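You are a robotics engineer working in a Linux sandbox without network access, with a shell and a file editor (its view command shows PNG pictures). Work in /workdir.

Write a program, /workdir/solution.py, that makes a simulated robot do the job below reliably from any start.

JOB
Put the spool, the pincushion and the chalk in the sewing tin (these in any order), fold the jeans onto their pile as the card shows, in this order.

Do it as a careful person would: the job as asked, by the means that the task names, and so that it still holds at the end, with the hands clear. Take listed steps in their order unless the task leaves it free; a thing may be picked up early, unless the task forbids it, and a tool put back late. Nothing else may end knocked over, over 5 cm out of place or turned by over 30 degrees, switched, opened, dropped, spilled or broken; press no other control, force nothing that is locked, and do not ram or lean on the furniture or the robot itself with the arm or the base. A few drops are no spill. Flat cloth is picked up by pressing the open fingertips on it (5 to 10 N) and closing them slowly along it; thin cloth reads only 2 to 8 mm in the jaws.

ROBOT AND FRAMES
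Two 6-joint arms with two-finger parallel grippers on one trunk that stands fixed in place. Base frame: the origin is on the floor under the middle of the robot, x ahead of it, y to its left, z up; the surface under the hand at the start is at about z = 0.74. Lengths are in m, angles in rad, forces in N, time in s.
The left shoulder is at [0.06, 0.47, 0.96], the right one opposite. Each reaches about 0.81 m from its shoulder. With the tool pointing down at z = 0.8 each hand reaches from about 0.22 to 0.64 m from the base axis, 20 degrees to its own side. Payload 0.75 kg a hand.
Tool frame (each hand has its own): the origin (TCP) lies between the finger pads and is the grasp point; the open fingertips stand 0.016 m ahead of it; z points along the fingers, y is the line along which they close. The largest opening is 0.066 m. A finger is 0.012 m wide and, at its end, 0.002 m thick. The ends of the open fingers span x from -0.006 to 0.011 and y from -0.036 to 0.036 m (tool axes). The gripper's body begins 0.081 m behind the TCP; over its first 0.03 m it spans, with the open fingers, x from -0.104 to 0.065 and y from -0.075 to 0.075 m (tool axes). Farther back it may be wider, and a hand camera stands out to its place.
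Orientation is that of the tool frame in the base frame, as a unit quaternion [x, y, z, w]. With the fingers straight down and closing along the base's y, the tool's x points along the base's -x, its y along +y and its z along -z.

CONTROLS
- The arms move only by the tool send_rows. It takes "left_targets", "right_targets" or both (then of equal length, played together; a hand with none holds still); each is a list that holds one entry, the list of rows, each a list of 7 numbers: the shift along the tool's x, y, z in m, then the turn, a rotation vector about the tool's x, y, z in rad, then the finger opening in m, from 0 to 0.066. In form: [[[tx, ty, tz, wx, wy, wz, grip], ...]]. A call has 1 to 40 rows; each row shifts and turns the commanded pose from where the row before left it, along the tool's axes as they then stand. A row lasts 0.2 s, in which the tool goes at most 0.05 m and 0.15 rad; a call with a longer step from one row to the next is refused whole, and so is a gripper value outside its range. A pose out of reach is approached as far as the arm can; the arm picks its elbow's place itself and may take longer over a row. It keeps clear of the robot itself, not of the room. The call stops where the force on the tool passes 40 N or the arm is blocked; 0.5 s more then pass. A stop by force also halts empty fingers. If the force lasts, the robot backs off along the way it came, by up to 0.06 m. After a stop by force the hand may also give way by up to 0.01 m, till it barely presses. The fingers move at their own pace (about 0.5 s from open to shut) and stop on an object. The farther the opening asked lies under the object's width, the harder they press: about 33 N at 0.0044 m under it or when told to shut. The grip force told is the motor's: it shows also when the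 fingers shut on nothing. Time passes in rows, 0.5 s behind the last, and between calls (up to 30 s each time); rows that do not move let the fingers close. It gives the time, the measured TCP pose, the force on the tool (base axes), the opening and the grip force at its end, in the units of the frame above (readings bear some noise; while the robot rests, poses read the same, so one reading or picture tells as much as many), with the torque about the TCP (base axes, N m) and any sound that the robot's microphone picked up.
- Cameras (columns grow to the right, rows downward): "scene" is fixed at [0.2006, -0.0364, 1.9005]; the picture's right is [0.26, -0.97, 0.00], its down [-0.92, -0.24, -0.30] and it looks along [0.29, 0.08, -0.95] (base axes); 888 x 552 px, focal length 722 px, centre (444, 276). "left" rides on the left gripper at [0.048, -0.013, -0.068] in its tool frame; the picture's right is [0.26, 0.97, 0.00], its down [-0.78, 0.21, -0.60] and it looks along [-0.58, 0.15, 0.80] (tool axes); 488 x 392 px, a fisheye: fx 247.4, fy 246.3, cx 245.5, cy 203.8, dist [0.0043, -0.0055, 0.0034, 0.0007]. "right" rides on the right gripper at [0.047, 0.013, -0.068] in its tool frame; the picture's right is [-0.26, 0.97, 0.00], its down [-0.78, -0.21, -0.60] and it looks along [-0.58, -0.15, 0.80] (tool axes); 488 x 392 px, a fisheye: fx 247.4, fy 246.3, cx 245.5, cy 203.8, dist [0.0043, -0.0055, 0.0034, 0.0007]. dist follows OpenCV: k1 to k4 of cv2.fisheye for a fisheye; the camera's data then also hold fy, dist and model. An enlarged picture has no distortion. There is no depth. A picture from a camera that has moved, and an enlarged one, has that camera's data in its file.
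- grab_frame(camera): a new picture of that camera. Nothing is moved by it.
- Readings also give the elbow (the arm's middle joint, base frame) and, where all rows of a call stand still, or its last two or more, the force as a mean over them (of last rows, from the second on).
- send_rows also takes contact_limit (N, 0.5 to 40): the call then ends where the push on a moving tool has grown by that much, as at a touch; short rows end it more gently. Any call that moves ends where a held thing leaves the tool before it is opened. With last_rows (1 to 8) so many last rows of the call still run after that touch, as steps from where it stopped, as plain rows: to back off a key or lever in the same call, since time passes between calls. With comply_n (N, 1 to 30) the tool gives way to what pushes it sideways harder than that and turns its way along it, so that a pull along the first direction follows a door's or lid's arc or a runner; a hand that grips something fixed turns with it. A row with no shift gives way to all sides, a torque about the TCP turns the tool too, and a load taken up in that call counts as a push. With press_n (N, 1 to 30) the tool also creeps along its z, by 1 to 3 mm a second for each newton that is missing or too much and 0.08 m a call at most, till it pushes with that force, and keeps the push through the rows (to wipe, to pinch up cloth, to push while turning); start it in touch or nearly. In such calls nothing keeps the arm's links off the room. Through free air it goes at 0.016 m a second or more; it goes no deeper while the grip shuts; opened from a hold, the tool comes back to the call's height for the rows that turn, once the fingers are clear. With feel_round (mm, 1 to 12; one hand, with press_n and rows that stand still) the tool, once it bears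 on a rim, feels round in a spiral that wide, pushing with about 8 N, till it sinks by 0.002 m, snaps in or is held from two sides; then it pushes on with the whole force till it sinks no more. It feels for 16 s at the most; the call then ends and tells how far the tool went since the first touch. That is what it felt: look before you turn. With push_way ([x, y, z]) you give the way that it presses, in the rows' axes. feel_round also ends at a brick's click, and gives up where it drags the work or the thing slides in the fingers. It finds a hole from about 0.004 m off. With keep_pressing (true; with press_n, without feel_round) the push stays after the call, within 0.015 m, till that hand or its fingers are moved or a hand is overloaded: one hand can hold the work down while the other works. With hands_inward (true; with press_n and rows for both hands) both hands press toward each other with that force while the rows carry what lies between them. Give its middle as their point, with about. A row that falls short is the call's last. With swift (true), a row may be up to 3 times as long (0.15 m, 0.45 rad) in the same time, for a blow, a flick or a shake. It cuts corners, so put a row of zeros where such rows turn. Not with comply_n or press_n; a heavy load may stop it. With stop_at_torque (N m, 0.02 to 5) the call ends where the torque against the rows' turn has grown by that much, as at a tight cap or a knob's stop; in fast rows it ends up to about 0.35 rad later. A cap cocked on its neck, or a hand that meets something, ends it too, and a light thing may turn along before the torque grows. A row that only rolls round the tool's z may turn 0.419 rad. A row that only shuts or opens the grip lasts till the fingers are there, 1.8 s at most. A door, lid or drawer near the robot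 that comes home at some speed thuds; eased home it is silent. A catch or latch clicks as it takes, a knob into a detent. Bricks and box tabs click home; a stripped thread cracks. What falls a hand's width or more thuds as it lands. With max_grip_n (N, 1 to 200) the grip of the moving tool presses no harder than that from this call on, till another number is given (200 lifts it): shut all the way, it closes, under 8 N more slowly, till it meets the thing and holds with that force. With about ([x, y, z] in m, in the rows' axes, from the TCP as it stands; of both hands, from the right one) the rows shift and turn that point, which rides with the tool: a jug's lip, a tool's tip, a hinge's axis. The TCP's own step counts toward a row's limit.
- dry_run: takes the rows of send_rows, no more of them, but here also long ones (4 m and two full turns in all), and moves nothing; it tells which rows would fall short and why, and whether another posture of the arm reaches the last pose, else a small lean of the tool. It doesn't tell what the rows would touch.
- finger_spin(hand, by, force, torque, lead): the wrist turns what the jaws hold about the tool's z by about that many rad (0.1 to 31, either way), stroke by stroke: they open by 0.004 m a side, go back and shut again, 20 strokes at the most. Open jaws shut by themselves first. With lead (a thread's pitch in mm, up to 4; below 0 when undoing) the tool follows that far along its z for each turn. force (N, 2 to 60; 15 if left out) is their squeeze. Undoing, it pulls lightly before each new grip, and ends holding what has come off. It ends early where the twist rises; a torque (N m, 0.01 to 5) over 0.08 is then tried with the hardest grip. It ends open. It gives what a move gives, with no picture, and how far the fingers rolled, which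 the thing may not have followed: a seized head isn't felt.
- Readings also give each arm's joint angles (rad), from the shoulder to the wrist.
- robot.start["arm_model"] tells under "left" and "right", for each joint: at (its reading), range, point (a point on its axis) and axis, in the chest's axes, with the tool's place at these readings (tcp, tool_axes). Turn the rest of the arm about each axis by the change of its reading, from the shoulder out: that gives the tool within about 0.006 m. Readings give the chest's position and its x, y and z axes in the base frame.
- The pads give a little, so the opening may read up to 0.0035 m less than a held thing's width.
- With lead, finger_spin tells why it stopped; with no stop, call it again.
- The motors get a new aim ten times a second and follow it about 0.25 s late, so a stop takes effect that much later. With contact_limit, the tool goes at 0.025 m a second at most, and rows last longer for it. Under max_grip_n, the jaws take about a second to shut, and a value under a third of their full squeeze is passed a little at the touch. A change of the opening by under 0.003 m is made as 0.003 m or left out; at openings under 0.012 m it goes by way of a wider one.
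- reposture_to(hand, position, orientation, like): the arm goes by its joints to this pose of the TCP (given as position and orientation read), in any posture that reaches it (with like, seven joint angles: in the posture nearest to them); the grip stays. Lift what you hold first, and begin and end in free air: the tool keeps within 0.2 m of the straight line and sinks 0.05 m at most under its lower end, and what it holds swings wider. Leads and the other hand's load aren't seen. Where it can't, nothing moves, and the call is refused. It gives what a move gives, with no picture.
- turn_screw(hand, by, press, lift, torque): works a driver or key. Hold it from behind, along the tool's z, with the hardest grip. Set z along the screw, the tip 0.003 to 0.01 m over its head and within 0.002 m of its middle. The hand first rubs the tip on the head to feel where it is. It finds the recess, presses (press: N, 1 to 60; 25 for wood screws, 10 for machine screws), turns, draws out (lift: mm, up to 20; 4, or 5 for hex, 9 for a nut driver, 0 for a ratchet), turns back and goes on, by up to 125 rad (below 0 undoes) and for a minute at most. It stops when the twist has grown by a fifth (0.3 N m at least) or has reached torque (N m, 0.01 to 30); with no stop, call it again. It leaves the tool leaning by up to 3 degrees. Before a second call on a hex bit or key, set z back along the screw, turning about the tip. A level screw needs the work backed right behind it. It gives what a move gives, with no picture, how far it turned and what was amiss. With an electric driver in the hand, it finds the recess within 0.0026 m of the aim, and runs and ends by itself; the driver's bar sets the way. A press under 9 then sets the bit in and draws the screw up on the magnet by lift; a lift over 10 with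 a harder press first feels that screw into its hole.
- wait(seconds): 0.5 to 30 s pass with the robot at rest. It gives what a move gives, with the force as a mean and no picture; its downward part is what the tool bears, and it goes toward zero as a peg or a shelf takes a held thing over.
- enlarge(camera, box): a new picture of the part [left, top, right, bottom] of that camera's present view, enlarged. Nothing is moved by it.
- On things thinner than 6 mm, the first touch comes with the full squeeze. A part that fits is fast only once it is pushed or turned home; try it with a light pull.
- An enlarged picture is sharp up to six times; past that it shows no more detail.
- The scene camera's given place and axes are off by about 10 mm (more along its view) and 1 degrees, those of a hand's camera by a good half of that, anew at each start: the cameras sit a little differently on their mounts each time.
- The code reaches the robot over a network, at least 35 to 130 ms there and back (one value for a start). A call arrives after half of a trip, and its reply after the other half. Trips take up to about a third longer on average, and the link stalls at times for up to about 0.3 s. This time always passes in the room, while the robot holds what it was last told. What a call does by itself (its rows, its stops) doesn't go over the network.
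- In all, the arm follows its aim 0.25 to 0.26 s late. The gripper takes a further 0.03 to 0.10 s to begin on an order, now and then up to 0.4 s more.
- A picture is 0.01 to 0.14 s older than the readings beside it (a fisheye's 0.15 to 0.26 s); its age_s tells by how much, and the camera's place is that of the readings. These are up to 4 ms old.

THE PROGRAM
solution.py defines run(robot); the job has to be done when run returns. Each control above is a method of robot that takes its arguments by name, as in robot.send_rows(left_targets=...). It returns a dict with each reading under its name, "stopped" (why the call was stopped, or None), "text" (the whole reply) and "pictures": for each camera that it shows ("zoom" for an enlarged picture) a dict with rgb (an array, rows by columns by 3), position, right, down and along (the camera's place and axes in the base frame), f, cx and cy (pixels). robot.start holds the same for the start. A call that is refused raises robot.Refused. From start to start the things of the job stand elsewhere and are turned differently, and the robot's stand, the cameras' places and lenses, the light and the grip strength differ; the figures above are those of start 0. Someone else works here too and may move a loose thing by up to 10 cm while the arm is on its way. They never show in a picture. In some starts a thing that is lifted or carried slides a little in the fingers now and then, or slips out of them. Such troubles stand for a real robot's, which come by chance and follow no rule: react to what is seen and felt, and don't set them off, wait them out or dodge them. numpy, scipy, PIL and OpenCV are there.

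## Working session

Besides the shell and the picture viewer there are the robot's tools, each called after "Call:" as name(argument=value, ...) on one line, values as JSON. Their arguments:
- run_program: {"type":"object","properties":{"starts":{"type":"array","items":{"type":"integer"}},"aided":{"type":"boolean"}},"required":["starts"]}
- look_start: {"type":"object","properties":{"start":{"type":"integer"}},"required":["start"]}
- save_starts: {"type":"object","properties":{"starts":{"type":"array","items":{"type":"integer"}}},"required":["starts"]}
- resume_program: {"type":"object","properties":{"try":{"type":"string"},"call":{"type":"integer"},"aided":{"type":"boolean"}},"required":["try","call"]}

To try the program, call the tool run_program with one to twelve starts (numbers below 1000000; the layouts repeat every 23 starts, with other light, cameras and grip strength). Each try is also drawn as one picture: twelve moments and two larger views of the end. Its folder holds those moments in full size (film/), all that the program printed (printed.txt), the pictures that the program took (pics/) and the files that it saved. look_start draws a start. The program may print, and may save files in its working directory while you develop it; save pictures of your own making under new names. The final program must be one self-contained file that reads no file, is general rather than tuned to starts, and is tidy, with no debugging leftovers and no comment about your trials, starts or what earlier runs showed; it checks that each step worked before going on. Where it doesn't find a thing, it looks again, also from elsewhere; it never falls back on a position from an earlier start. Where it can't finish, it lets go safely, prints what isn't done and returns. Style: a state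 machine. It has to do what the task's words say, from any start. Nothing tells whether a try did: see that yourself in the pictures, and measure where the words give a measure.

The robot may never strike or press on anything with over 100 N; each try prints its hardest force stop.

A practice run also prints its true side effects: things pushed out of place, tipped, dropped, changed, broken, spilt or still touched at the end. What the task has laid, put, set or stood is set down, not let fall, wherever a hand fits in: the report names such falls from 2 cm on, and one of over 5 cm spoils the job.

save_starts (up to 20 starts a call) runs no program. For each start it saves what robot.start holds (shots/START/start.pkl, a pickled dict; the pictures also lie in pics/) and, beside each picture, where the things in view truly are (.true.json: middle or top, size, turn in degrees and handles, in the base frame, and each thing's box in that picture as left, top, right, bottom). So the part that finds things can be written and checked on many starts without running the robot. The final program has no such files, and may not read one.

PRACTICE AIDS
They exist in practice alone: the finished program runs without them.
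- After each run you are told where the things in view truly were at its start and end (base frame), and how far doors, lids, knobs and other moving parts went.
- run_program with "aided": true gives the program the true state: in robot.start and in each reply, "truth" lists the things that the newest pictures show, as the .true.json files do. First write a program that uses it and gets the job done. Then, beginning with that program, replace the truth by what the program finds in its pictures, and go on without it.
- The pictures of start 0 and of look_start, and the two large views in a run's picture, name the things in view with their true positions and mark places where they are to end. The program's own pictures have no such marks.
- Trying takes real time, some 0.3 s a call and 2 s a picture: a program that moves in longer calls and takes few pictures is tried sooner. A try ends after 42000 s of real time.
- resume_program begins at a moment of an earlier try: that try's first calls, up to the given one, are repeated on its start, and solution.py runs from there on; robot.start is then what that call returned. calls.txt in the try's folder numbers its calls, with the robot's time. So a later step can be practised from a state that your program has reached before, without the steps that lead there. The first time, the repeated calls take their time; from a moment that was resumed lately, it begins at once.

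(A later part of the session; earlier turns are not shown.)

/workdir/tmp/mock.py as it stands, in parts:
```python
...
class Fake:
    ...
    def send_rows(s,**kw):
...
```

```bash
cd /workdir && sed -n 297,470p solution.py; sed -n 68,100p runs/037_start333/calls.txt | tr '\n' ';'
```

```text
class Arm:
    """Kinematics of one arm: as its motors read it, and as it truly stands."""

    # joint offsets, base shift, base tilt, tool shift, camera shift, camera turn
    SPREAD_OF_ERRORS = np.repeat([0.025, 0.003, 0.005, 0.003, 0.0055, 0.009], [6, 3, 2, 3, 3, 3])
    FRICTION = np.array([0.002, 0.012, 0.0085, 0.0, 0.0037, 0.0])   # how far a moving joint trails
    SOFTNESS = 0.0085                                               # of shoulder and elbow, rad per N m

    def __init__(self, side, start):
        self.side = side
        self.shoulder = np.array([0.06, 0.47 * OUTWARD[side], 0.96])
        self.errors = np.zeros(len(self.SPREAD_OF_ERRORS))
        self.grip = OPEN
        self.lag = np.zeros(6)
        self.fingers = None
        place, axes = self.forward(self.joints(start))
        view = View(start["pictures"][side])
        self.mount = axes.T @ (view.place - place), axes.T @ view.axes

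    def joints(self, reply):
        mirror = -OUTWARD[self.side]
        return np.array(reply[self.side + "_joint angles"])[[0, 1, 3, 4, 5, 6]] * [mirror, 1, 1, mirror, 1, mirror]

    def forward(self, joints):
        axes = about_z(joints[0]) @ about_y(joints[1])
        place = self.shoulder + axes @ UPPER_ARM
        axes = axes @ about_y(joints[2])
        place = place + FOREARM * axes[:, 2]
        axes = axes @ about_z(joints[3]) @ about_y(joints[4]) @ about_z(joints[5])
        return place + HAND * axes[:, 2], axes

    def inverse(self, place, axes):
        wrist = place - HAND * axes[:, 2] - self.shoulder
        upper, crook = np.linalg.norm(UPPER_ARM), np.arctan2(UPPER_ARM[0], UPPER_ARM[2])
        bend = np.arccos(np.clip((wrist @ wrist - upper ** 2 - FOREARM ** 2) / (2 * upper * FOREARM), -1, 1))
        swing = np.arctan2(wrist[1], wrist[0])
        raise_ = (np.arctan2(np.hypot(*wrist[:2]), wrist[2]) - crook
                  - np.arctan2(FOREARM * np.sin(bend), upper + FOREARM * np.cos(bend)))
        rest = (about_z(swing) @ about_y(raise_ + bend + crook)).T @ axes
        return np.array([swing, raise_, bend + crook, np.arctan2(rest[1, 2], rest[0, 2]),
                         np.arccos(np.clip(rest[2, 2], -1, 1)), np.arctan2(rest[2, 1], -rest[2, 0])])

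    def feel_lag(self, reply):
        """Learn from the force reading how far shoulder and elbow stand from their aims."""
        joints = self.joints(reply)
        place, axes = self.forward(joints)
        wrist, plane = place - HAND * axes[:, 2] - self.shoulder, about_z(joints[0])
        levers = np.array([wrist, wrist - plane @ about_y(joints[1]) @ UPPER_ARM])
        self.lag[1:3] = self.SOFTNESS * np.cross(levers, reply[self.side + "_ft_force"]) @ plane[:, 1]

    def aim(self, joints):
        """The pose that the motors are told, for the arm to sag and trail onto these readings."""
        forearm = np.sin(joints[1] + joints[2])
        sag = [0, 0.011 * (np.sin(joints[1] + 0.2) + forearm), 0.006 * forearm, 0, 0, 0]
        return self.forward(joints - sag - self.lag)

    def _base(self, errors):
        return turn([errors[9], errors[10], 0.0])

    def tool(self, joints, errors=None):
        """The true pose of the TCP at these readings."""
        errors = self.errors if errors is None else errors
        place, axes = self.forward(joints + errors[:6])
        base = self._base(errors)
        return self.shoulder + errors[6:9] + base @ (place + axes @ errors[11:14] - self.shoulder), base @ axes

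    def camera_on_tool(self, errors):
        return self.mount[0] + errors[14:17], turn(errors[17:20]) @ self.mount[1]

    def camera(self, joints, errors=None):
        errors = self.errors if errors is None else errors
        place, axes = self.tool(joints, errors)
        shift, turned = self.camera_on_tool(errors)
        return place + axes @ shift, axes @ turned

    def readings_for(self, tip, axes):
        """The joint readings at which the fingertips truly have this pose."""
        base = self._base(self.errors)
        place = self.shoulder + base.T @ (tip - axes @ (TIP + self.errors[11:14]) - self.shoulder - self.errors[6:9])
        return self.inverse(place, base.T @ axes) - self.errors[:6]

    def reaches(self, tip, axes):
        joints = self.readings_for(tip, axes)
        return joints[1] < 1.17 and joints[2] > 0.48 and joints[4] < 2.12

    def outward(self, point):
        return heading(np.asarray(point)[:2] - self.shoulder[:2])

    def within_reach(self, tip, axes, most=60):
        """These axes, leaned away from the shoulder by as little as the reach needs."""
        for lean in np.arange(0, most, 1.0):
            leaned = leaning(lean, self.outward(tip)) @ axes
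            if self.reaches(tip, leaned):
                return leaned
        raise Failed(f"a place is out of the {self.side} arm's reach")

    def find_fingers(self, views):
        """Mask the open fingers, the dark parts common to all views; give their tips' corners."""
        light = np.median([view.light for view in views], 0)
        probe = views[0]
        seen = lambda point: probe.pixels((np.asarray(point) - self.mount[0]) @ self.mount[1])
        pixels = np.moveaxis(np.indices(light.shape)[::-1], 0, -1)
        corners, levels = [], []
        for corner in TIP_CORNERS:
            aim = seen(corner)
            way = unit(aim - seen([0.004, corner[1] * 1.15, 0.004]))
            near = np.linalg.norm(pixels - (aim - 25 * way), axis=-1) < 90
            split = cv2.threshold(light[near].astype(np.uint8), 0, 1, cv2.THRESH_OTSU)[0]
            dark, bright = light[near & (light <= split)], light[near & (light > split)]
            if min(len(dark), len(bright)) < 500:
                raise Failed(f"the {self.side} camera does not show its fingers")
            levels.append((np.median(dark) + np.median(bright)) / 2)
            labels = ndimage.label(near & (light < levels[-1]))[0]
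            points = pixels[labels == np.bincount(labels.ravel())[1:].argmax() + 1]
            reach = points @ way
            corners.append(points[reach > reach.max() - 0.8].mean(0))
        self.fingers = thick_parts(light < min(levels), 2)
        return probe.rays(np.array(corners))


def place_outline(outline, points, normals, centres, yaws):
    """Among the given poses, the frame in which the outline lies on most of the edge points."""
    cell, corner = 0.004, outline.min(0) - 0.06
    shape = np.ceil((outline.max(0) + 0.06 - corner) / cell).astype(int)
    grid = corner + cell * (np.indices(shape).reshape(2, -1).T + 0.5)
    distances = [nearest_on_outline(outline, grid, np.tile(direction(45 * k), (len(grid), 1)))[2] for k in range(8)]
    fit = np.clip(1 - np.reshape(distances, (8, *shape)) / 0.03, 0, 1)
    middle = (outline.min(0) + outline.max(0)) / 2
    best = (-1.0, None)
    for yaw in yaws:
        axes = Frame((0, 0), yaw).axes
        local = normals @ axes
        sector = np.round(np.arctan2(local[:, 1], local[:, 0]) / (np.pi / 4)).astype(int) % 8
        cells = (((points - centres[:, None]) @ axes + middle - corner) / cell).astype(int)
        score = fit[sector, np.clip(cells[..., 0], 0, shape[0] - 1), np.clip(cells[..., 1], 0, shape[1] - 1)].sum(1)
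        if score.max() > best[0]:
            best = score.max(), Frame(centres[score.argmax()] - axes @ middle, yaw)
    return best[1]


def solve(misfits, values, associate, gates):
    """Robust Gauss-Newton: `associate` pairs the edges anew within each gate, `misfits` weighs them."""
    for gate in gates:
        pairs = associate(values, gate)
        base, robust = misfits(values, pairs)
        slopes = np.array([(misfits(values + 1e-5 * step, pairs)[0] - base) / 1e-5 for step in np.eye(len(values))]).T
        change = np.zeros(len(values))
        for _ in range(4):
            weight = np.where(robust, (1 + ((base + slopes @ change) / (gate * 150)) ** 2) ** -0.5, 1.0)
            change = -np.linalg.lstsq(slopes * weight[:, None], base * weight, rcond=None)[0]
        values = values + change
    return values, associate(values, gates[-1])


def pair_edges(edges, place, axes, jeans, gate):
    """The edges' rays that come within the gate of the spread jeans' outline, each with the side it meets."""
    points, normals, error = edges.on_level(place, axes, CLOTH_MIDDLE)
    feet, facing, distance = nearest_on_outline(SPREAD, jeans.into(points), normals @ jeans.axes)
    near = (distance < gate + 2 * error) & (error < 0.01)
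    bulge = points - meet_level(place, edges.rays @ axes.T, CLOTH_MIDDLE)
    return edges.rays[near], (feet - bulge @ jeans.axes)[near], facing[near], 2.5 * error[near]


def edge_misfits(pairs, place, axes, jeans):
    """How far each ray lands off its side of the outline, in units of the error expected."""
    rays, feet, facing, error = pairs
    return ((jeans.into(meet_level(place, rays @ axes.T, CLOTH_MIDDLE)) - feet) * facing).sum(1) / error


GATES = (0.045, 0.035, 0.025, 0.018, 0.012, 0.008, 0.005, 0.004, 0.003)


def calibrate_arms(arms, views):
    """Fit both arms' errors and the jeans' frame to the views; give the frame and the share that fits."""
68 77.4 s send_rows;69 78.4 s send_rows;70 80.9 s send_rows;71 82.1 s send_rows;72 83.6 s send_rows;73 85.0 s send_rows;74 85.0 s grab_frame;75 86.2 s send_rows;76 86.2 s grab_frame;77 88.3 s send_rows;78 89.8 s send_rows;79 89.9 s grab_frame;80 91.1 s send_rows;81 92.4 s send_rows;82 93.5 s send_rows;83 94.4 s send_rows;84 96.3 s send_rows;85 98.5 s send_rows;86 99.5 s send_rows;87 102.1 s send_rows;88 102.2 s grab_frame;89 104.7 s send_rows;90 106.2 s send_rows;91 106.2 s grab_frame;92 108.7 s send_rows;93 108.8 s grab_frame;94 109.9 s send_rows;95 111.1 s send_rows;96 113.2 s send_rows;97 118.8 s send_rows;98 120.0 s send_rows;99 121.0 s send_rows;100 121.9 s send_rows;
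```

```bash
cd /workdir; sed -n 1192,1285p solution.py; cat > tmp/peek.py <<'E'
def run(robot):
    print(robot.start["stopped"])
    print(robot.start["text"][:900])
E
cp tmp/peek.py solution.py
```

```text
class Grasp:
    """A hold on a small thing with level jaws, leaned along the camera's heading as the reach needs.

    The jaws go down wide open, low and square to the middle of the thing, unless that takes them into
    one of the solid obstacles or onto the cloth. Of two like holds, the one nearer to the hand's present
    heading is taken.
    """

    def __init__(self, arm, thing, solids, cloth, present_yaw, wanted_lean=0):
        self.arm, self.side, self.thing = arm, arm.side, thing
        outward = arm.outward(thing.place)
        low = thing.ground + max(0.004 if thing.ground < TABLE + 0.005 else 0.006, thing.shape.grip_height - TIP[2])
        levels, choices = {low, max(low, OVER_CLOTH)}, []
        for (yaw, skew, offset), level, first_lean in product(stances_at(thing, outward), levels, {0, wanted_lean}):
            span = thing.width_along(yaw + 90)
            poses = ((lean, *self.pose(yaw, lean, offset, level)) for lean in range(first_lean, 46, 2))
            lean, tip, axes = next((pose for pose in poses if self.feasible(*pose)), (None,) * 3)
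            if lean is None or span > 0.056:
                continue
            for opening in {OPEN, min(OPEN, span + 0.016)}:
                tight, grazing = (crowding(tip, axes, (opening, span), those) for those in (solids, [cloth]))
                cost = (abs(lean - wanted_lean) + 0.15 * abs(yaw - outward) + 0.08 * abs(yaw - present_yaw)
                        + 2 * abs(skew) + 1000 * (span + abs(offset) + OPEN - opening) + 4000 * (level - low)
                        + 6000 * tight + 3000 * grazing)
                choices.append((cost, yaw, lean, offset, level, opening, skew, tight))
        if not choices:
            raise Failed(f"the {thing.name} is out of the {arm.side} arm's reach")
        _, self.yaw, self.lean, offset, level, self.opening, skew, self.tightness = min(choices)
        self.tip, self.axes = self.pose(self.yaw, self.lean, offset, level)
        self.width = thing.width_along(self.yaw - skew + 90) / np.cos(np.radians(skew))
        self.length = thing.width_along(self.yaw)
        self.in_hand = None

    def feasible(self, lean, tip, axes):
        """Whether the arm reaches this pose with some way to spare; at the greatest lean, with none."""
        spare = np.interp(lean, (36, 44), (0.012, 0.0))
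        return self.arm.reaches(tip + spare * at_height(direction(self.arm.outward(tip)), 0.8), axes)

    def pose(self, yaw, lean, offset, level):
        """The hand's pose with its fingertips at this level and its pads on the thing."""
        thing = self.thing
        ahead = offset + (thing.ground + thing.shape.grip_height - level) * np.tan(np.radians(lean))
        return at_height(thing.place + ahead * direction(yaw), level), pointing_down(yaw, lean, yaw)

    def hover(self, height):
        return self.tip + at_height(-0.03 * direction(self.yaw), height), self.axes

    def tip_for(self, place, ground, yaw):
        """Where the fingertips are while the held thing rests at this place."""
        ahead = (self.tip[:2] - self.thing.place) @ direction(self.yaw)
        return at_height(place + ahead * direction(yaw), ground + self.tip[2] - self.thing.ground)

    def thing_at(self, place, yaw):
        return self.thing.carried(Frame(self.thing.place, self.yaw), Frame(place, yaw))

    def close(self, body):
        """Shut the fingers gently and note how the thing sits in them; tell whether it is there, and alone.

        At close quarters, a wider hold than the thing's own means that a neighbour's wall is in it too.
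        """
        body.grip(self.side, 0.0, max_grip_n=SQUEEZE)
        self.tip, self.axes = body.pose(self.side)
        points = np.c_[self.thing.outline(), self.thing.shape.points[:, 2] + self.thing.ground]
        middle = points.mean(0)
        self.in_hand = (middle + 1.25 * (points - middle) - self.tip) @ self.axes
        return self.holds(body) and not (self.tightness > 0 and body.width(self.side) > self.width + 0.0013)

    def look(self, body):
        """The hand's picture without the held thing."""
        view = body.look(self.side)
        tip, axes = body.pose(self.side)
        view.hide(tip + self.in_hand @ axes.T)
        return view

    def holds(self, body):
        return abs(body.width(self.side) - self.width) < 0.011


def lean_needed(arm, place):
    """How far the fingers must lean outward to touch the table at this place."""
    yaw = arm.outward(place)
    tip = at_height(place + 0.015 * direction(yaw), TABLE + 0.01)
    return next((lean for lean in range(0, 46, 2) if arm.reaches(tip, pointing_down(yaw, lean, yaw))), 46)


def free_stretch(tin, inside):
    """The near and the far end, along the tin's frame, of the longest stretch that is still free."""
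    spans = sorted((x.min(), x.max()) for x in (tin.into(thing.outline())[:, 0] for thing in inside))
    ends = np.r_[-TIN_INSIDE[0], np.ravel(spans), TIN_INSIDE[0]].reshape(-1, 2)
    return max(ends, key=lambda stretch: stretch[1] - stretch[0])


# ---------------------------------------------------------------- the job
```

Call:
resume_program(try="037_start331", call=82)

```text
start 331: the program ran to its end; ended at 118 s after 0 calls; force stops 0; side effects: pincushion was let fall 4 cm into its place; picture: runs/038_start331/film.png
truly, at the start (base frame, m): spool middle [0.719, 0.279, 0.76], turned 6.0 degrees; sewing tin top [0.454, 0.423, 0.744], turned 174.0 degrees; pincushion middle [0.664, -0.418, 0.757], turned 123.0 degrees; chalk middle [0.587, 0.427, 0.75], turned 76.0 degrees; blue jeans middle [0.402, -0.038, 0.744], its own corners (two of the hem, then the upper outer ends) [[0.201, -0.349, 0.749], [0.576, -0.365, 0.749], [0.543, 0.281, 0.748], [0.292, 0.291, 0.751]], the middle of its top edge [0.415, 0.287, 0.742], 100% lying open; folded jeans middle [0.388, -0.543, 0.779], turned -70.0 degrees; sewing tin middle [0.454, 0.423, 0.757], turned 174.0 degrees; folded jeans middle [0.377, -0.541, 0.753], turned -73.0 degrees
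truly, at the end (base frame, m): spool middle [0.444, 0.406, 0.764], turned -81.0 degrees; sewing tin top [0.454, 0.417, 0.744], turned 174.0 degrees; pincushion middle [0.684, -0.425, 0.757], turned 120.0 degrees; chalk middle [0.45, 0.36, 0.754], turned -96.0 degrees; blue jeans middle [0.402, -0.038, 0.744], its own corners (two of the hem, then the upper outer ends) [[0.201, -0.349, 0.749], [0.576, -0.365, 0.749], [0.543, 0.281, 0.748], [0.292, 0.291, 0.751]], the middle of its top edge [0.415, 0.287, 0.742], 100% lying open; sewing tin middle [0.454, 0.417, 0.757], turned 174.0 degrees; folded jeans middle [0.388, -0.543, 0.779], turned -70.0 degrees; folded jeans middle [0.377, -0.541, 0.753], turned -73.0 degrees; folding card middle [0.744, -0.005, 0.873], turned -99.0 degrees
stopped in row 5 (right hand): the held thing left the tool; the commanded pose is now the measured one
clock: 117.7
left_position: [0.4503, 0.4014, 0.9146]
left_orientation: [0.791, 0.607, 0.047, -0.061]
left_ft_force: [-2.1, 0.7, -0.6]
left_wrist_torque: [-0.06, -0.2, -0.05]
left_gripper_width: 0.0659
left_grip_force: 0.2
left_joint angles: [0.25, 0.243, 0.0, 1.758, -0.162, 1.185, -1.518]
left_elbow: [0.1861, 0.4379, 1.2371]
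right_position: [0.6242, -0.4195, 0.8329]
right_orientation: [-0.044, 0.996, -0.011, 0.078]
right_ft_force: [5.6, 0.8, 0.5]
right_wrist_torque: [-0.01, 0.17, -0.03]
right_gripper_width: 0.0118
right_grip_force: 0.1
right_joint angles: [0.099, 0.78, 0.0, 1.136, -0.035, 1.072, 0.024]
right_elbow: [0.312, -0.445, 1.132]
right joints allow a turn about the tool's z of: [2.967, -2.967]
chest position: [-0.0001, -0.0, 0.9599]
chest axes: [[1.0, 0.0, 0.0], [0.0, 1.0, 0.0], [0.0, 0.0, 1.0]]
stopped in row 5 (right hand): the held thing left the tool; the commanded pose is no
```

Call:
resume_program(try="037_start331", call=81)

```text
start 331: the program ran to its end; ended at 115 s after 0 calls; force stops 0; side effects: jeans pins is still touched; picture: runs/039_start331/film.png
truly, at the start (base frame, m): spool middle [0.719, 0.279, 0.76], turned 6.0 degrees; sewing tin top [0.454, 0.423, 0.744], turned 174.0 degrees; pincushion middle [0.664, -0.418, 0.757], turned 123.0 degrees; chalk middle [0.587, 0.427, 0.75], turned 76.0 degrees; blue jeans middle [0.402, -0.038, 0.744], its own corners (two of the hem, then the upper outer ends) [[0.201, -0.349, 0.749], [0.576, -0.365, 0.749], [0.543, 0.281, 0.748], [0.292, 0.291, 0.751]], the middle of its top edge [0.415, 0.287, 0.742], 100% lying open; folded jeans middle [0.388, -0.543, 0.779], turned -70.0 degrees; sewing tin middle [0.454, 0.423, 0.757], turned 174.0 degrees; folded jeans middle [0.377, -0.541, 0.753], turned -73.0 degrees
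truly, at the end (base frame, m): spool middle [0.444, 0.406, 0.764], turned -81.0 degrees; sewing tin top [0.454, 0.417, 0.744], turned 174.0 degrees; pincushion middle [0.664, -0.418, 0.758], turned 122.0 degrees; chalk middle [0.45, 0.36, 0.754], turned -96.0 degrees; blue jeans middle [0.402, -0.038, 0.744], its own corners (two of the hem, then the upper outer ends) [[0.201, -0.349, 0.749], [0.576, -0.365, 0.749], [0.543, 0.281, 0.748], [0.292, 0.291, 0.751]], the middle of its top edge [0.415, 0.287, 0.742], 100% lying open; sewing tin middle [0.454, 0.417, 0.757], turned 174.0 degrees; folded jeans middle [0.388, -0.543, 0.779], turned -70.0 degrees; folded jeans middle [0.377, -0.541, 0.753], turned -73.0 degrees; folding card middle [0.744, -0.005, 0.873], turned -99.0 degrees
None
clock: 115.0
left_position: [0.4502, 0.4014, 0.9146]
left_orientation: [0.791, 0.607, 0.047, -0.061]
left_ft_force: [-3.3, 0.9, 0.0]
left_mean force: [-3.46, 0.95, -0.15]
left_wrist_torque: [-0.1, -0.07, -0.04]
left_gripper_width: 0.0659
left_grip_force: 0.1
left_joint angles: [0.25, 0.243, 0.0, 1.758, -0.162, 1.185, -1.518]
left_elbow: [0.1859, 0.4381, 1.2368]
right_position: [0.6694, -0.416, 0.7676]
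right_orientation: [-0.042, 0.996, -0.012, 0.078]
right_ft_force: [-7.1, -0.6, -0.5]
right_mean force: [-2.96, -0.2, -0.87]
right_wrist_torque: [-0.04, -0.25, 0.02]
right_gripper_width: 0.0467
right_grip_force: 11.4
right_joint angles: [0.099, 1.082, 0.0, 0.77, -0.035, 1.136, 0.026]
right_elbow: [0.351, -0.4412, 1.0482]
right joints allow a turn about the tool's z of: [2.967, -2.967]
chest position: [-0.0001, -0.0, 0.9599]
chest axes: [[1.0, 0.0, 0.0], [0.0, 1.0, 0.0], [0.0, 0.0, 1.0]]
```

Call:
resume_program(try="037_start331", call=94)

```text
start 331: the program ran to its end; ended at 139 s after 0 calls; force stops 0; side effects: jeans pins is still touched; picture: runs/040_start331/film.png
truly, at the start (base frame, m): spool middle [0.719, 0.279, 0.76], turned 6.0 degrees; sewing tin top [0.454, 0.423, 0.744], turned 174.0 degrees; pincushion middle [0.664, -0.418, 0.757], turned 123.0 degrees; chalk middle [0.587, 0.427, 0.75], turned 76.0 degrees; blue jeans middle [0.402, -0.038, 0.744], its own corners (two of the hem, then the upper outer ends) [[0.201, -0.349, 0.749], [0.576, -0.365, 0.749], [0.543, 0.281, 0.748], [0.292, 0.291, 0.751]], the middle of its top edge [0.415, 0.287, 0.742], 100% lying open; folded jeans middle [0.388, -0.543, 0.779], turned -70.0 degrees; sewing tin middle [0.454, 0.423, 0.757], turned 174.0 degrees; folded jeans middle [0.377, -0.541, 0.753], turned -73.0 degrees
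truly, at the end (base frame, m): spool middle [0.444, 0.406, 0.764], turned -81.0 degrees; sewing tin top [0.454, 0.417, 0.744], turned 174.0 degrees; pincushion middle [0.405, -0.036, 0.834], turned 168.0 degrees; chalk middle [0.45, 0.36, 0.754], turned -96.0 degrees; blue jeans middle [0.402, -0.038, 0.744], its own corners (two of the hem, then the upper outer ends) [[0.201, -0.349, 0.749], [0.576, -0.365, 0.749], [0.543, 0.281, 0.748], [0.292, 0.291, 0.751]], the middle of its top edge [0.415, 0.287, 0.742], 100% lying open; sewing tin middle [0.454, 0.417, 0.757], turned 174.0 degrees; folding card middle [0.744, -0.005, 0.873], turned -99.0 degrees
None
clock: 138.9
left_position: [0.3355, 0.4416, 1.0083]
left_orientation: [0.003, 1.0, -0.014, -0.013]
left_ft_force: [3.0, -0.4, 0.0]
left_mean force: [3.08, -0.36, -0.16]
left_wrist_torque: [-0.04, -0.01, -0.03]
left_gripper_width: 0.0659
left_grip_force: 0.1
left_joint angles: [0.082, -0.237, 0.0, 2.002, 0.03, 1.401, 0.068]
left_elbow: [0.0469, 0.4711, 1.2658]
right_position: [0.4051, -0.0333, 0.8389]
right_orientation: [-0.437, 0.893, 0.033, 0.103]
right_ft_force: [-6.1, -8.0, -0.4]
right_mean force: [-6.2, -7.39, 0.15]
right_wrist_torque: [0.15, -0.2, 0.02]
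right_gripper_width: 0.0467
right_grip_force: 10.9
right_joint angles: [0.913, 0.698, 0.0, 1.276, -0.037, 0.955, 0.019]
right_elbow: [0.206, -0.2812, 1.1522]
right joints allow a turn about the tool's z of: [2.967, -2.967]
chest position: [-0.0001, -0.0, 0.9599]
chest axes: [[1.0, 0.0, 0.0], [0.0, 1.0, 0.0], [0.0, 0.0, 1.0]]
```

Call:
resume_program(try="037_start331", call=96)

```text
start 331: the program ran to its end; ended at 143 s after 0 calls; force stops 0; side effects: jeans pins was dropped, not set down; pincushion was let fall 17 cm into its place; picture: runs/041_start331/film.png
truly, at the start (base frame, m): spool middle [0.719, 0.279, 0.76], turned 6.0 degrees; sewing tin top [0.454, 0.423, 0.744], turned 174.0 degrees; pincushion middle [0.664, -0.418, 0.757], turned 123.0 degrees; chalk middle [0.587, 0.427, 0.75], turned 76.0 degrees; blue jeans middle [0.402, -0.038, 0.744], its own corners (two of the hem, then the upper outer ends) [[0.201, -0.349, 0.749], [0.576, -0.365, 0.749], [0.543, 0.281, 0.748], [0.292, 0.291, 0.751]], the middle of its top edge [0.415, 0.287, 0.742], 100% lying open; folded jeans middle [0.388, -0.543, 0.779], turned -70.0 degrees; sewing tin middle [0.454, 0.423, 0.757], turned 174.0 degrees; folded jeans middle [0.377, -0.541, 0.753], turned -73.0 degrees
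truly, at the end (base frame, m): spool middle [0.444, 0.406, 0.764], turned -81.0 degrees; sewing tin top [0.454, 0.417, 0.744], turned 174.0 degrees; pincushion middle [0.353, -0.095, 0.759], turned 166.0 degrees; chalk middle [0.45, 0.36, 0.754], turned -96.0 degrees; blue jeans middle [0.402, -0.038, 0.744], its own corners (two of the hem, then the upper outer ends) [[0.201, -0.349, 0.749], [0.576, -0.365, 0.749], [0.543, 0.281, 0.747], [0.292, 0.291, 0.751]], the middle of its top edge [0.415, 0.287, 0.742], 100% lying open; sewing tin middle [0.454, 0.417, 0.757], turned 174.0 degrees; folded jeans middle [0.388, -0.543, 0.779], turned -70.0 degrees; folded jeans middle [0.377, -0.541, 0.753], turned -73.0 degrees
None
clock: 142.6
left_position: [0.3416, 0.4391, 1.0108]
left_orientation: [0.001, 1.0, -0.015, -0.008]
left_ft_force: [1.4, -0.1, -3.1]
left_wrist_torque: [0.04, -0.08, -0.02]
left_gripper_width: 0.0659
left_grip_force: 0.2
left_joint angles: [0.087, -0.225, 0.0, 1.981, 0.031, 1.4, 0.079]
left_elbow: [0.0511, 0.4709, 1.2661]
right_position: [0.2439, -0.2296, 1.0043]
right_orientation: [-0.398, 0.917, -0.011, 0.014]
right_ft_force: [4.1, 4.8, 0.9]
right_wrist_torque: [0.19, -0.12, -0.01]
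right_gripper_width: 0.0658
right_grip_force: 0.1
right_joint angles: [0.939, -0.175, 0.0, 1.953, -0.033, 1.351, 0.127]
right_elbow: [0.064, -0.465, 1.266]
left joints allow a turn about the tool's z of: [3.142, -2.967]
right joints allow a turn about the tool's z of: [2.793, -3.142]
chest position: [-0.0001, -0.0, 0.9599]
chest axes: [[1.0, 0.0, 0.0], [0.0, 1.0, 0.0], [0.0, 0.0, 1.0]]
heard: thud
```

Call:
resume_program(try="037_start333", call=85)

```text
start 333: the program ran to its end; ended at 99 s after 0 calls; force stops 0; side effects: pincushion was let fall 4 cm into its place; picture: runs/042_start333/film.png
truly, at the start (base frame, m): spool middle [0.573, 0.455, 0.76], turned 19.0 degrees; sewing tin top [0.43, 0.47, 0.744], turned -90.0 degrees; pincushion middle [0.682, -0.431, 0.757], turned -155.0 degrees; chalk middle [0.638, 0.543, 0.75], turned 66.0 degrees; blue jeans middle [0.485, 0.055, 0.744], its own corners (two of the hem, then the upper outer ends) [[0.274, -0.249, 0.749], [0.648, -0.278, 0.749], [0.636, 0.369, 0.748], [0.386, 0.387, 0.751]], the middle of its top edge [0.509, 0.379, 0.742], 100% lying open; sewing tin middle [0.43, 0.47, 0.757], turned -90.0 degrees
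truly, at the end (base frame, m): spool middle [0.492, 0.469, 0.764], turned 21.0 degrees; sewing tin top [0.43, 0.47, 0.744], turned -90.0 degrees; pincushion middle [0.675, -0.402, 0.757], turned -152.0 degrees; chalk middle [0.442, 0.469, 0.754], turned 0.0 degrees; blue jeans middle [0.485, 0.055, 0.744], its own corners (two of the hem, then the upper outer ends) [[0.274, -0.249, 0.749], [0.648, -0.278, 0.749], [0.636, 0.369, 0.748], [0.386, 0.387, 0.751]], the middle of its top edge [0.509, 0.379, 0.742], 100% lying open; sewing tin middle [0.43, 0.47, 0.757], turned -90.0 degrees; folded jeans middle [0.406, -0.429, 0.779], turned -100.0 degrees; folded jeans middle [0.403, -0.426, 0.753], turned -103.0 degrees
stopped in row 5 (right hand): the held thing left the tool; the commanded pose is now the measured one
clock: 98.5
left_position: [0.4458, 0.4832, 0.9141]
left_orientation: [-0.02, 0.997, 0.014, -0.077]
left_ft_force: [-5.2, 0.0, -1.2]
left_wrist_torque: [-0.06, -0.23, 0.05]
left_gripper_width: 0.0659
left_grip_force: 0.1
left_joint angles: [-0.019, 0.286, 0.0, 1.696, -0.03, 1.314, 0.028]
left_elbow: [0.202, 0.4732, 1.2311]
right_position: [0.636, -0.4373, 0.8347]
right_orientation: [-0.028, 0.988, 0.021, 0.148]
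right_ft_force: [-0.2, 1.1, -0.5]
right_wrist_torque: [-0.06, -0.04, 0.02]
right_gripper_width: 0.0182
right_grip_force: 0.1
right_joint angles: [0.044, 0.724, 0.0, 1.257, 0.049, 0.864, -0.042]
right_elbow: [0.3031, -0.459, 1.1451]
right joints allow a turn about the tool's z of: [2.967, -2.967]
chest position: [0.0001, -0.0, 0.96]
chest axes: [[1.0, 0.0, 0.0], [0.0, 1.0, 0.0], [0.0, 0.0, 1.0]]
stopped in row 5 (right hand): the held thing left the tool; the commanded pose is now
```

```bash
cd /workdir && grep -n "SQUEEZE\|^CARRYING\|^THINGS\|^SHAPES" solution.py tmp/final_v4.py | head; sed -n 932,975p tmp/final_v4.py; grep -n "def put_down" -A22 tmp/final_v4.py; grep -n "def search" -A32 tmp/final_v4.py; sed -n 84,110p runs/037_start327/calls.txt | tr '\n' ';'
```

```text
tmp/final_v4.py:953:SHAPES = {
tmp/final_v4.py:970:THINGS = ("spool", "chalk", "pincushion")
tmp/final_v4.py:1160:SQUEEZE = 12
tmp/final_v4.py:1161:CARRYING = TABLE + 0.08
tmp/final_v4.py:1252:        body.grip(self.side, 0.0, max_grip_n=SQUEEZE)
class Shape:
    """One way that a thing can rest: convex parts, each coloured or not, and the height to grip it at."""

    def __init__(self, parts, grip_height, is_round=False, rarity=0.0):
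        self.parts, self.grip_height, self.is_round, self.rarity = parts, grip_height, is_round, rarity
        self.points = np.concatenate([points for points, _ in parts])
        self.height, self.size = self.points[:, 2].max(), np.ptp(self.points, axis=0).max()

    def tipped(self, angle, middle):
        """The same round thing tipped over by this angle, to be gripped at this point of its axis."""
        turned = lambda points: (points - middle * UP) @ about_y(np.radians(angle)).T
        rise = -turned(self.points)[:, 2].min()
        parts = [(turned(points) + rise * UP, coloured) for points, coloured in self.parts]
        return Shape(parts, rise, is_round=angle == 180, rarity=angle / 750)


SPOOL = Shape([(rings((0.017, 0.0), (0.017, 0.004)), False), (rings((0.0155, 0.004), (0.0155, 0.036)), True),
               (rings((0.017, 0.036), (0.017, 0.04)), False)], 0.018, is_round=True)
CUSHION = Shape([(rings((0.024, 0.0), (0.024, 0.013)), False),
                 (rings((0.022, 0.013), (0.022, 0.019), (0.018, 0.027), (0.009, 0.033)), True)], 0.008, is_round=True)
OVERTURNED = CUSHION.tipped(180, 0.007)
SHAPES = {
    "spool": [SPOOL, SPOOL.tipped(90, 0.02)],
    "chalk": [Shape([(block(0.05, 0.032, 0.02), True)], 0.01),
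              Shape([(block(0.05, 0.02, 0.032), True)], 0.014, rarity=0.06),
              Shape([(block(0.032, 0.02, 0.05), True)], 0.02, rarity=0.06)],
    "pincushion": [CUSHION, CUSHION.tipped(90, 0.012), CUSHION.tipped(135, 0.007)],
    "tin": [Shape([(block(0.17, 0.115, 0.035, 0.012), True)], 0.0)],
}
# Each test takes redness, yellowness and light. In glare the red is clipped, so less of it is asked for.
COLOURS = {
    "spool": lambda red, yellow, light: (ramp(yellow, 0.23, 0.33) * ramp(red, 0.36, 0.28)
                                         * ramp(red + 0.04 * ramp(light, 170, 190), 0.02, 0.06)),
    "chalk": lambda red, yellow, light: (ramp(yellow, 0.06, 0.01) * ramp(red, 0.36, 0.3)
                                         * ramp(red + 0.045 * ramp(light, 225, 240) * (yellow < -0.003), 0.03, 0.07)),
    "pincushion": lambda red, yellow, light: ramp(red, -0.02, -0.08) * ramp(yellow, 0.01, 0.06),
    "tin": lambda red, yellow, light: ramp(red, 0.24, 0.32) * ramp(yellow, 0.22, 0.15),
}
THINGS = ("spool", "chalk", "pincushion")
TIN_INSIDE, TIN_FLOOR = np.array([0.082, 0.0545]), TABLE + 0.004
PILE_HALF, PILE_TOP = np.array([0.12, 0.093]), TABLE + 0.052


class Terrain:
1873:    def put_down(self, side):
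1874-        """Lower whatever the hand holds onto what lies under it, and open the fingers."""
1875-        body = self.body
1876-        for _ in range(4):
1877-            down = [float(x) for x in -body.pose(side)[1][2]]
1878-            body.follow({side: body.line(side, rows=20)}, press_n=5, push_way=down)
1879-        body.grip(side, OPEN)
1880-
1881-    def let_go_safely(self):
1882-        for side in SIDES:
1883-            if self.arms[side].grip == 0.0:
1884-                self.put_down(side)
1885-        self.park()
1886-
1887-
1888-def run(robot):
1889-    job = Job(robot)
1890-    try:
1891-        job.run()
1892-    except Exception as trouble:    # a failed step, a refused call or a picture that makes no sense
1893-        print(f"Stopped: {trouble}. Not done: {', '.join(job.left_to_do)}.")
1894-        job.let_go_safely()
1355:    def search(self, name):
1356-        """Find a thing that isn't where it was, by turns with the fixed camera and from all round."""
1357-        self.seen.pop(name, None)
1358-        self.withdraw(*SIDES)
1359-        while name not in self.seen:
1360-            earlier = self.attempt(f"find the {name}", 12)
1361-            if earlier % 2 == 0:
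1362-                view = self.body.look("scene")
1363-                self.sight(name, [view], farthest=2.0)
1364-            else:
1365-                self.sight(name, sum(self.survey(0.01 * (earlier % 8)).values(), []))
1366-                self.withdraw(*SIDES)
1367-
1368-    def in_tin(self, name):
1369-        if name not in self.seen or "tin" not in self.seen:
1370-            return False
1371-        return (np.abs(self.seen["tin"].frame.into(self.seen[name].place)) < TIN_INSIDE).all()
1372-
1373-    def is_stowed(self, name):
1374-        return name in self.seated and self.in_tin(name)
1375-
1376-    def calibrate(self):
1377-        """Calibrate arms and cameras on the spread jeans, and see where everything else is."""
1378-        views = self.survey(0.02 * self.attempt("find the spread jeans", 3))
1379-        for side in SIDES:
1380-            self.body.balance_colours(side, views[side])
1381-        self.jeans, share = calibrate_arms(list(self.arms.values()), views)
1382-        if share < 0.45:
1383-            return self.calibrate
1384-        beyond_hems = Frame(self.jeans.out((-0.03, -0.22)), self.jeans.yaw)
1385-        box = Footprint(views["right"], beyond_hems, (0.28, 0.21), [PILE_TOP - 0.01],
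1386-                        lambda local: local[..., 1] < 0.15).box(np.arange(-45, 45))
1387-        if box is None:
84 103.1 s send_rows;85 105.5 s send_rows;86 111.1 s send_rows;87 112.1 s send_rows;88 113.1 s send_rows;89 114.3 s send_rows;90 115.3 s send_rows;91 118.5 s send_rows;92 120.6 s send_rows;93 122.3 s send_rows;94 126.0 s send_rows;95 128.8 s send_rows;96 130.0 s send_rows;97 130.1 s grab_frame;98 131.5 s send_rows;99 132.9 s send_rows;100 133.9 s send_rows;101 136.2 s send_rows;102 137.9 s send_rows;103 138.9 s send_rows;104 143.6 s send_rows;105 148.2 s send_rows;106 152.9 s send_rows;107 157.5 s send_rows;108 158.9 s send_rows;109 163.0 s send_rows;110 163.1 s grab_frame;
```

```bash
cd /workdir && cat > tmp/peek2.py <<'E'
import numpy as np
from scipy.spatial.transform import Rotation
FORCE = 12
def run(robot):
    r = robot.send_rows(right_targets=[[[0,0,0,0,0,0,0.0]]], max_grip_n=FORCE)
    print("shut", r["right_gripper_width"], r["right_grip_force"], r["right_position"])
    R = Rotation.from_quat(r["right_orientation"]).as_matrix()
    steps = [[0,0,0.024]]*3 + [[-0.028,0,0]]*7 + [[0,0.028,0]]*6 + [[0,0,0]]*2
    rows = [[*map(float, R.T @ s), 0,0,0,0.0] for s in steps]
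    r = robot.send_rows(right_targets=[rows])
    print("carried", r["stopped"], r["right_gripper_width"], r["right_grip_force"], r["right_position"])
E
cp tmp/peek2.py solution.py
```

```text
(no output)
```

Call:
resume_program(try="037_start331", call=80)

```text
start 331: the program ran to its end; ended at 118 s after 2 calls; force stops 0; side effects: none; picture: runs/043_start331/film.png
truly, at the start (base frame, m): spool middle [0.719, 0.279, 0.76], turned 6.0 degrees; sewing tin top [0.454, 0.423, 0.744], turned 174.0 degrees; pincushion middle [0.664, -0.418, 0.757], turned 123.0 degrees; chalk middle [0.587, 0.427, 0.75], turned 76.0 degrees; blue jeans middle [0.402, -0.038, 0.744], its own corners (two of the hem, then the upper outer ends) [[0.201, -0.349, 0.749], [0.576, -0.365, 0.749], [0.543, 0.281, 0.748], [0.292, 0.291, 0.751]], the middle of its top edge [0.415, 0.287, 0.742], 100% lying open; folded jeans middle [0.388, -0.543, 0.779], turned -70.0 degrees; sewing tin middle [0.454, 0.423, 0.757], turned 174.0 degrees; folded jeans middle [0.377, -0.541, 0.753], turned -73.0 degrees
truly, at the end (base frame, m): spool middle [0.444, 0.406, 0.764], turned -81.0 degrees; sewing tin top [0.454, 0.417, 0.744], turned 174.0 degrees; pincushion middle [0.656, -0.404, 0.757], turned 122.0 degrees; chalk middle [0.45, 0.36, 0.754], turned -96.0 degrees; blue jeans middle [0.402, -0.038, 0.744], its own corners (two of the hem, then the upper outer ends) [[0.201, -0.349, 0.749], [0.576, -0.365, 0.749], [0.543, 0.281, 0.748], [0.292, 0.291, 0.751]], the middle of its top edge [0.415, 0.287, 0.742], 100% lying open; sewing tin middle [0.454, 0.417, 0.757], turned 174.0 degrees; folded jeans middle [0.388, -0.543, 0.779], turned -70.0 degrees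; folded jeans middle [0.377, -0.541, 0.753], turned -73.0 degrees; folding card middle [0.744, -0.005, 0.873], turned -99.0 degrees
shut 0.0467 11.1 [0.6691, -0.4158, 0.7677]
carried stopped in row 5 (right hand): the held thing left the tool; the commanded pose is now the measured one 0.0078 0.1 [0.6162, -0.4177, 0.8329]
```

```bash
cd /workdir && sed 's/FORCE = 12/FORCE = 28/' tmp/peek2.py > solution.py
```

```text
(no output)
```

Call:
resume_program(try="037_start331", call=80)

```text
start 331: the program ran to its end; ended at 119 s after 2 calls; force stops 0; side effects: jeans pins is still touched; picture: runs/044_start331/film.png
truly, at the start (base frame, m): spool middle [0.719, 0.279, 0.76], turned 6.0 degrees; sewing tin top [0.454, 0.423, 0.744], turned 174.0 degrees; pincushion middle [0.664, -0.418, 0.757], turned 123.0 degrees; chalk middle [0.587, 0.427, 0.75], turned 76.0 degrees; blue jeans middle [0.402, -0.038, 0.744], its own corners (two of the hem, then the upper outer ends) [[0.201, -0.349, 0.749], [0.576, -0.365, 0.749], [0.543, 0.281, 0.748], [0.292, 0.291, 0.751]], the middle of its top edge [0.415, 0.287, 0.742], 100% lying open; folded jeans middle [0.388, -0.543, 0.779], turned -70.0 degrees; sewing tin middle [0.454, 0.423, 0.757], turned 174.0 degrees; folded jeans middle [0.377, -0.541, 0.753], turned -73.0 degrees
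truly, at the end (base frame, m): spool middle [0.444, 0.406, 0.764], turned -81.0 degrees; sewing tin top [0.454, 0.417, 0.744], turned 174.0 degrees; pincushion middle [0.47, -0.254, 0.832], turned 122.0 degrees; chalk middle [0.45, 0.36, 0.754], turned -96.0 degrees; blue jeans middle [0.402, -0.038, 0.744], its own corners (two of the hem, then the upper outer ends) [[0.201, -0.349, 0.749], [0.576, -0.365, 0.749], [0.543, 0.281, 0.748], [0.292, 0.291, 0.751]], the middle of its top edge [0.415, 0.287, 0.742], 100% lying open; sewing tin middle [0.454, 0.417, 0.757], turned 174.0 degrees; folded jeans middle [0.388, -0.543, 0.779], turned -70.0 degrees; folded jeans middle [0.377, -0.541, 0.753], turned -73.0 degrees; folding card middle [0.744, -0.005, 0.873], turned -99.0 degrees
shut 0.0462 30.1 [0.669, -0.4159, 0.7675]
carried None 0.0462 30.2 [0.4739, -0.2516, 0.847]
```

```bash
cd /workdir && cp tmp/final_v4.py solution.py
```

```text
(no output)
```

```bash
cd /workdir && cat > tmp/peek2.py <<'E'
import numpy as np
from scipy.spatial.transform import Rotation
FORCE = 12
def run(robot):
    side = min(("left", "right"), key=lambda s: robot.start[s + "_position"][2])
    r = robot.send_rows(**{side + "_targets": [[[0,0,0,0,0,0,0.0]]]}, max_grip_n=FORCE)
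    print(FORCE, side, "shut", r[side + "_gripper_width"], r[side + "_grip_force"], r[side + "_position"])
    R = Rotation.from_quat(r[side + "_orientation"]).as_matrix()
    steps = [[0,0,0.024]]*3 + [[-0.02,0,0]]*4 + [[0,0.028,0]]*8 + [[0,0,0]]*2
    rows = [[*map(float, R.T @ s), 0,0,0,0.0] for s in steps]
    r = robot.send_rows(**{side + "_targets": [rows]})
    print("carried", r["stopped"], r[side + "_gripper_width"], r[side + "_grip_force"], r[side + "_position"])
E
sed 's/FORCE = 12/FORCE = 28/' tmp/peek2.py > solution.py
for s in 035_start305 036_start315 036_start316 036_start322; do echo $s; ls runs/$s/pics | grep png | tr '\n' ' ' | cut -c330-760; echo; done
```

```text
035_start305
ft.png 061_left.png 063_left.png 067_left.png 069_left.png 071_scene.png 074_left.png 077_left.png 084_left.png 094_left.png 096_left.png 100_right.png 121_left.png 130_left.png 141_left.png 143_left.png 146_left.png 147_right.png 149_left.png 150_right.png 156_left.png 157_right.png 163_left.png 164_right.png 166_right.png 167_left.png 174_left.png 180_right.png 181_left.png 188_right.png 195_left.png 196_right.png 198_left.pn

036_start315
ft.png 062_left.png 064_left.png 067_left.png 076_left.png 086_left.png 088_left.png 092_right.png 114_left.png 133_scene.png 136_left.png 143_left.png 152_left.png 161_left.png 169_left.png 178_left.png 194_left.png 196_left.png 198_left.png 199_right.png 201_left.png 202_right.png 208_left.png 209_right.png 215_left.png 216_right.png 218_right.png 219_left.png 225_left.png 232_right.png 233_left.png 240_right.png 246_left.png

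036_start316
ft.png 061_left.png 064_left.png 067_left.png 080_scene.png 083_left.png 092_left.png 104_left.png 106_left.png 110_right.png 120_right.png 122_right.png 144_left.png 153_left.png 161_left.png 163_left.png 165_left.png 166_right.png 169_left.png 170_right.png 176_left.png 177_right.png 182_left.png 183_right.png 186_right.png 187_left.png 193_left.png 200_right.png 201_left.png 208_right.png 215_left.png 216_right.png 218_left.

036_start322
ft.png 058_left.png 060_left.png 064_left.png 071_left.png 081_left.png 083_left.png 087_right.png 105_scene.png 108_right.png 119_right.png 121_right.png 141_left.png 149_left.png 157_left.png 159_left.png 161_left.png 162_right.png 164_left.png 165_right.png 171_left.png 172_right.png 178_left.png 179_right.png 181_right.png 182_left.png 188_left.png 195_right.png 196_left.png 203_right.png 210_left.png 211_right.png 213_left
```

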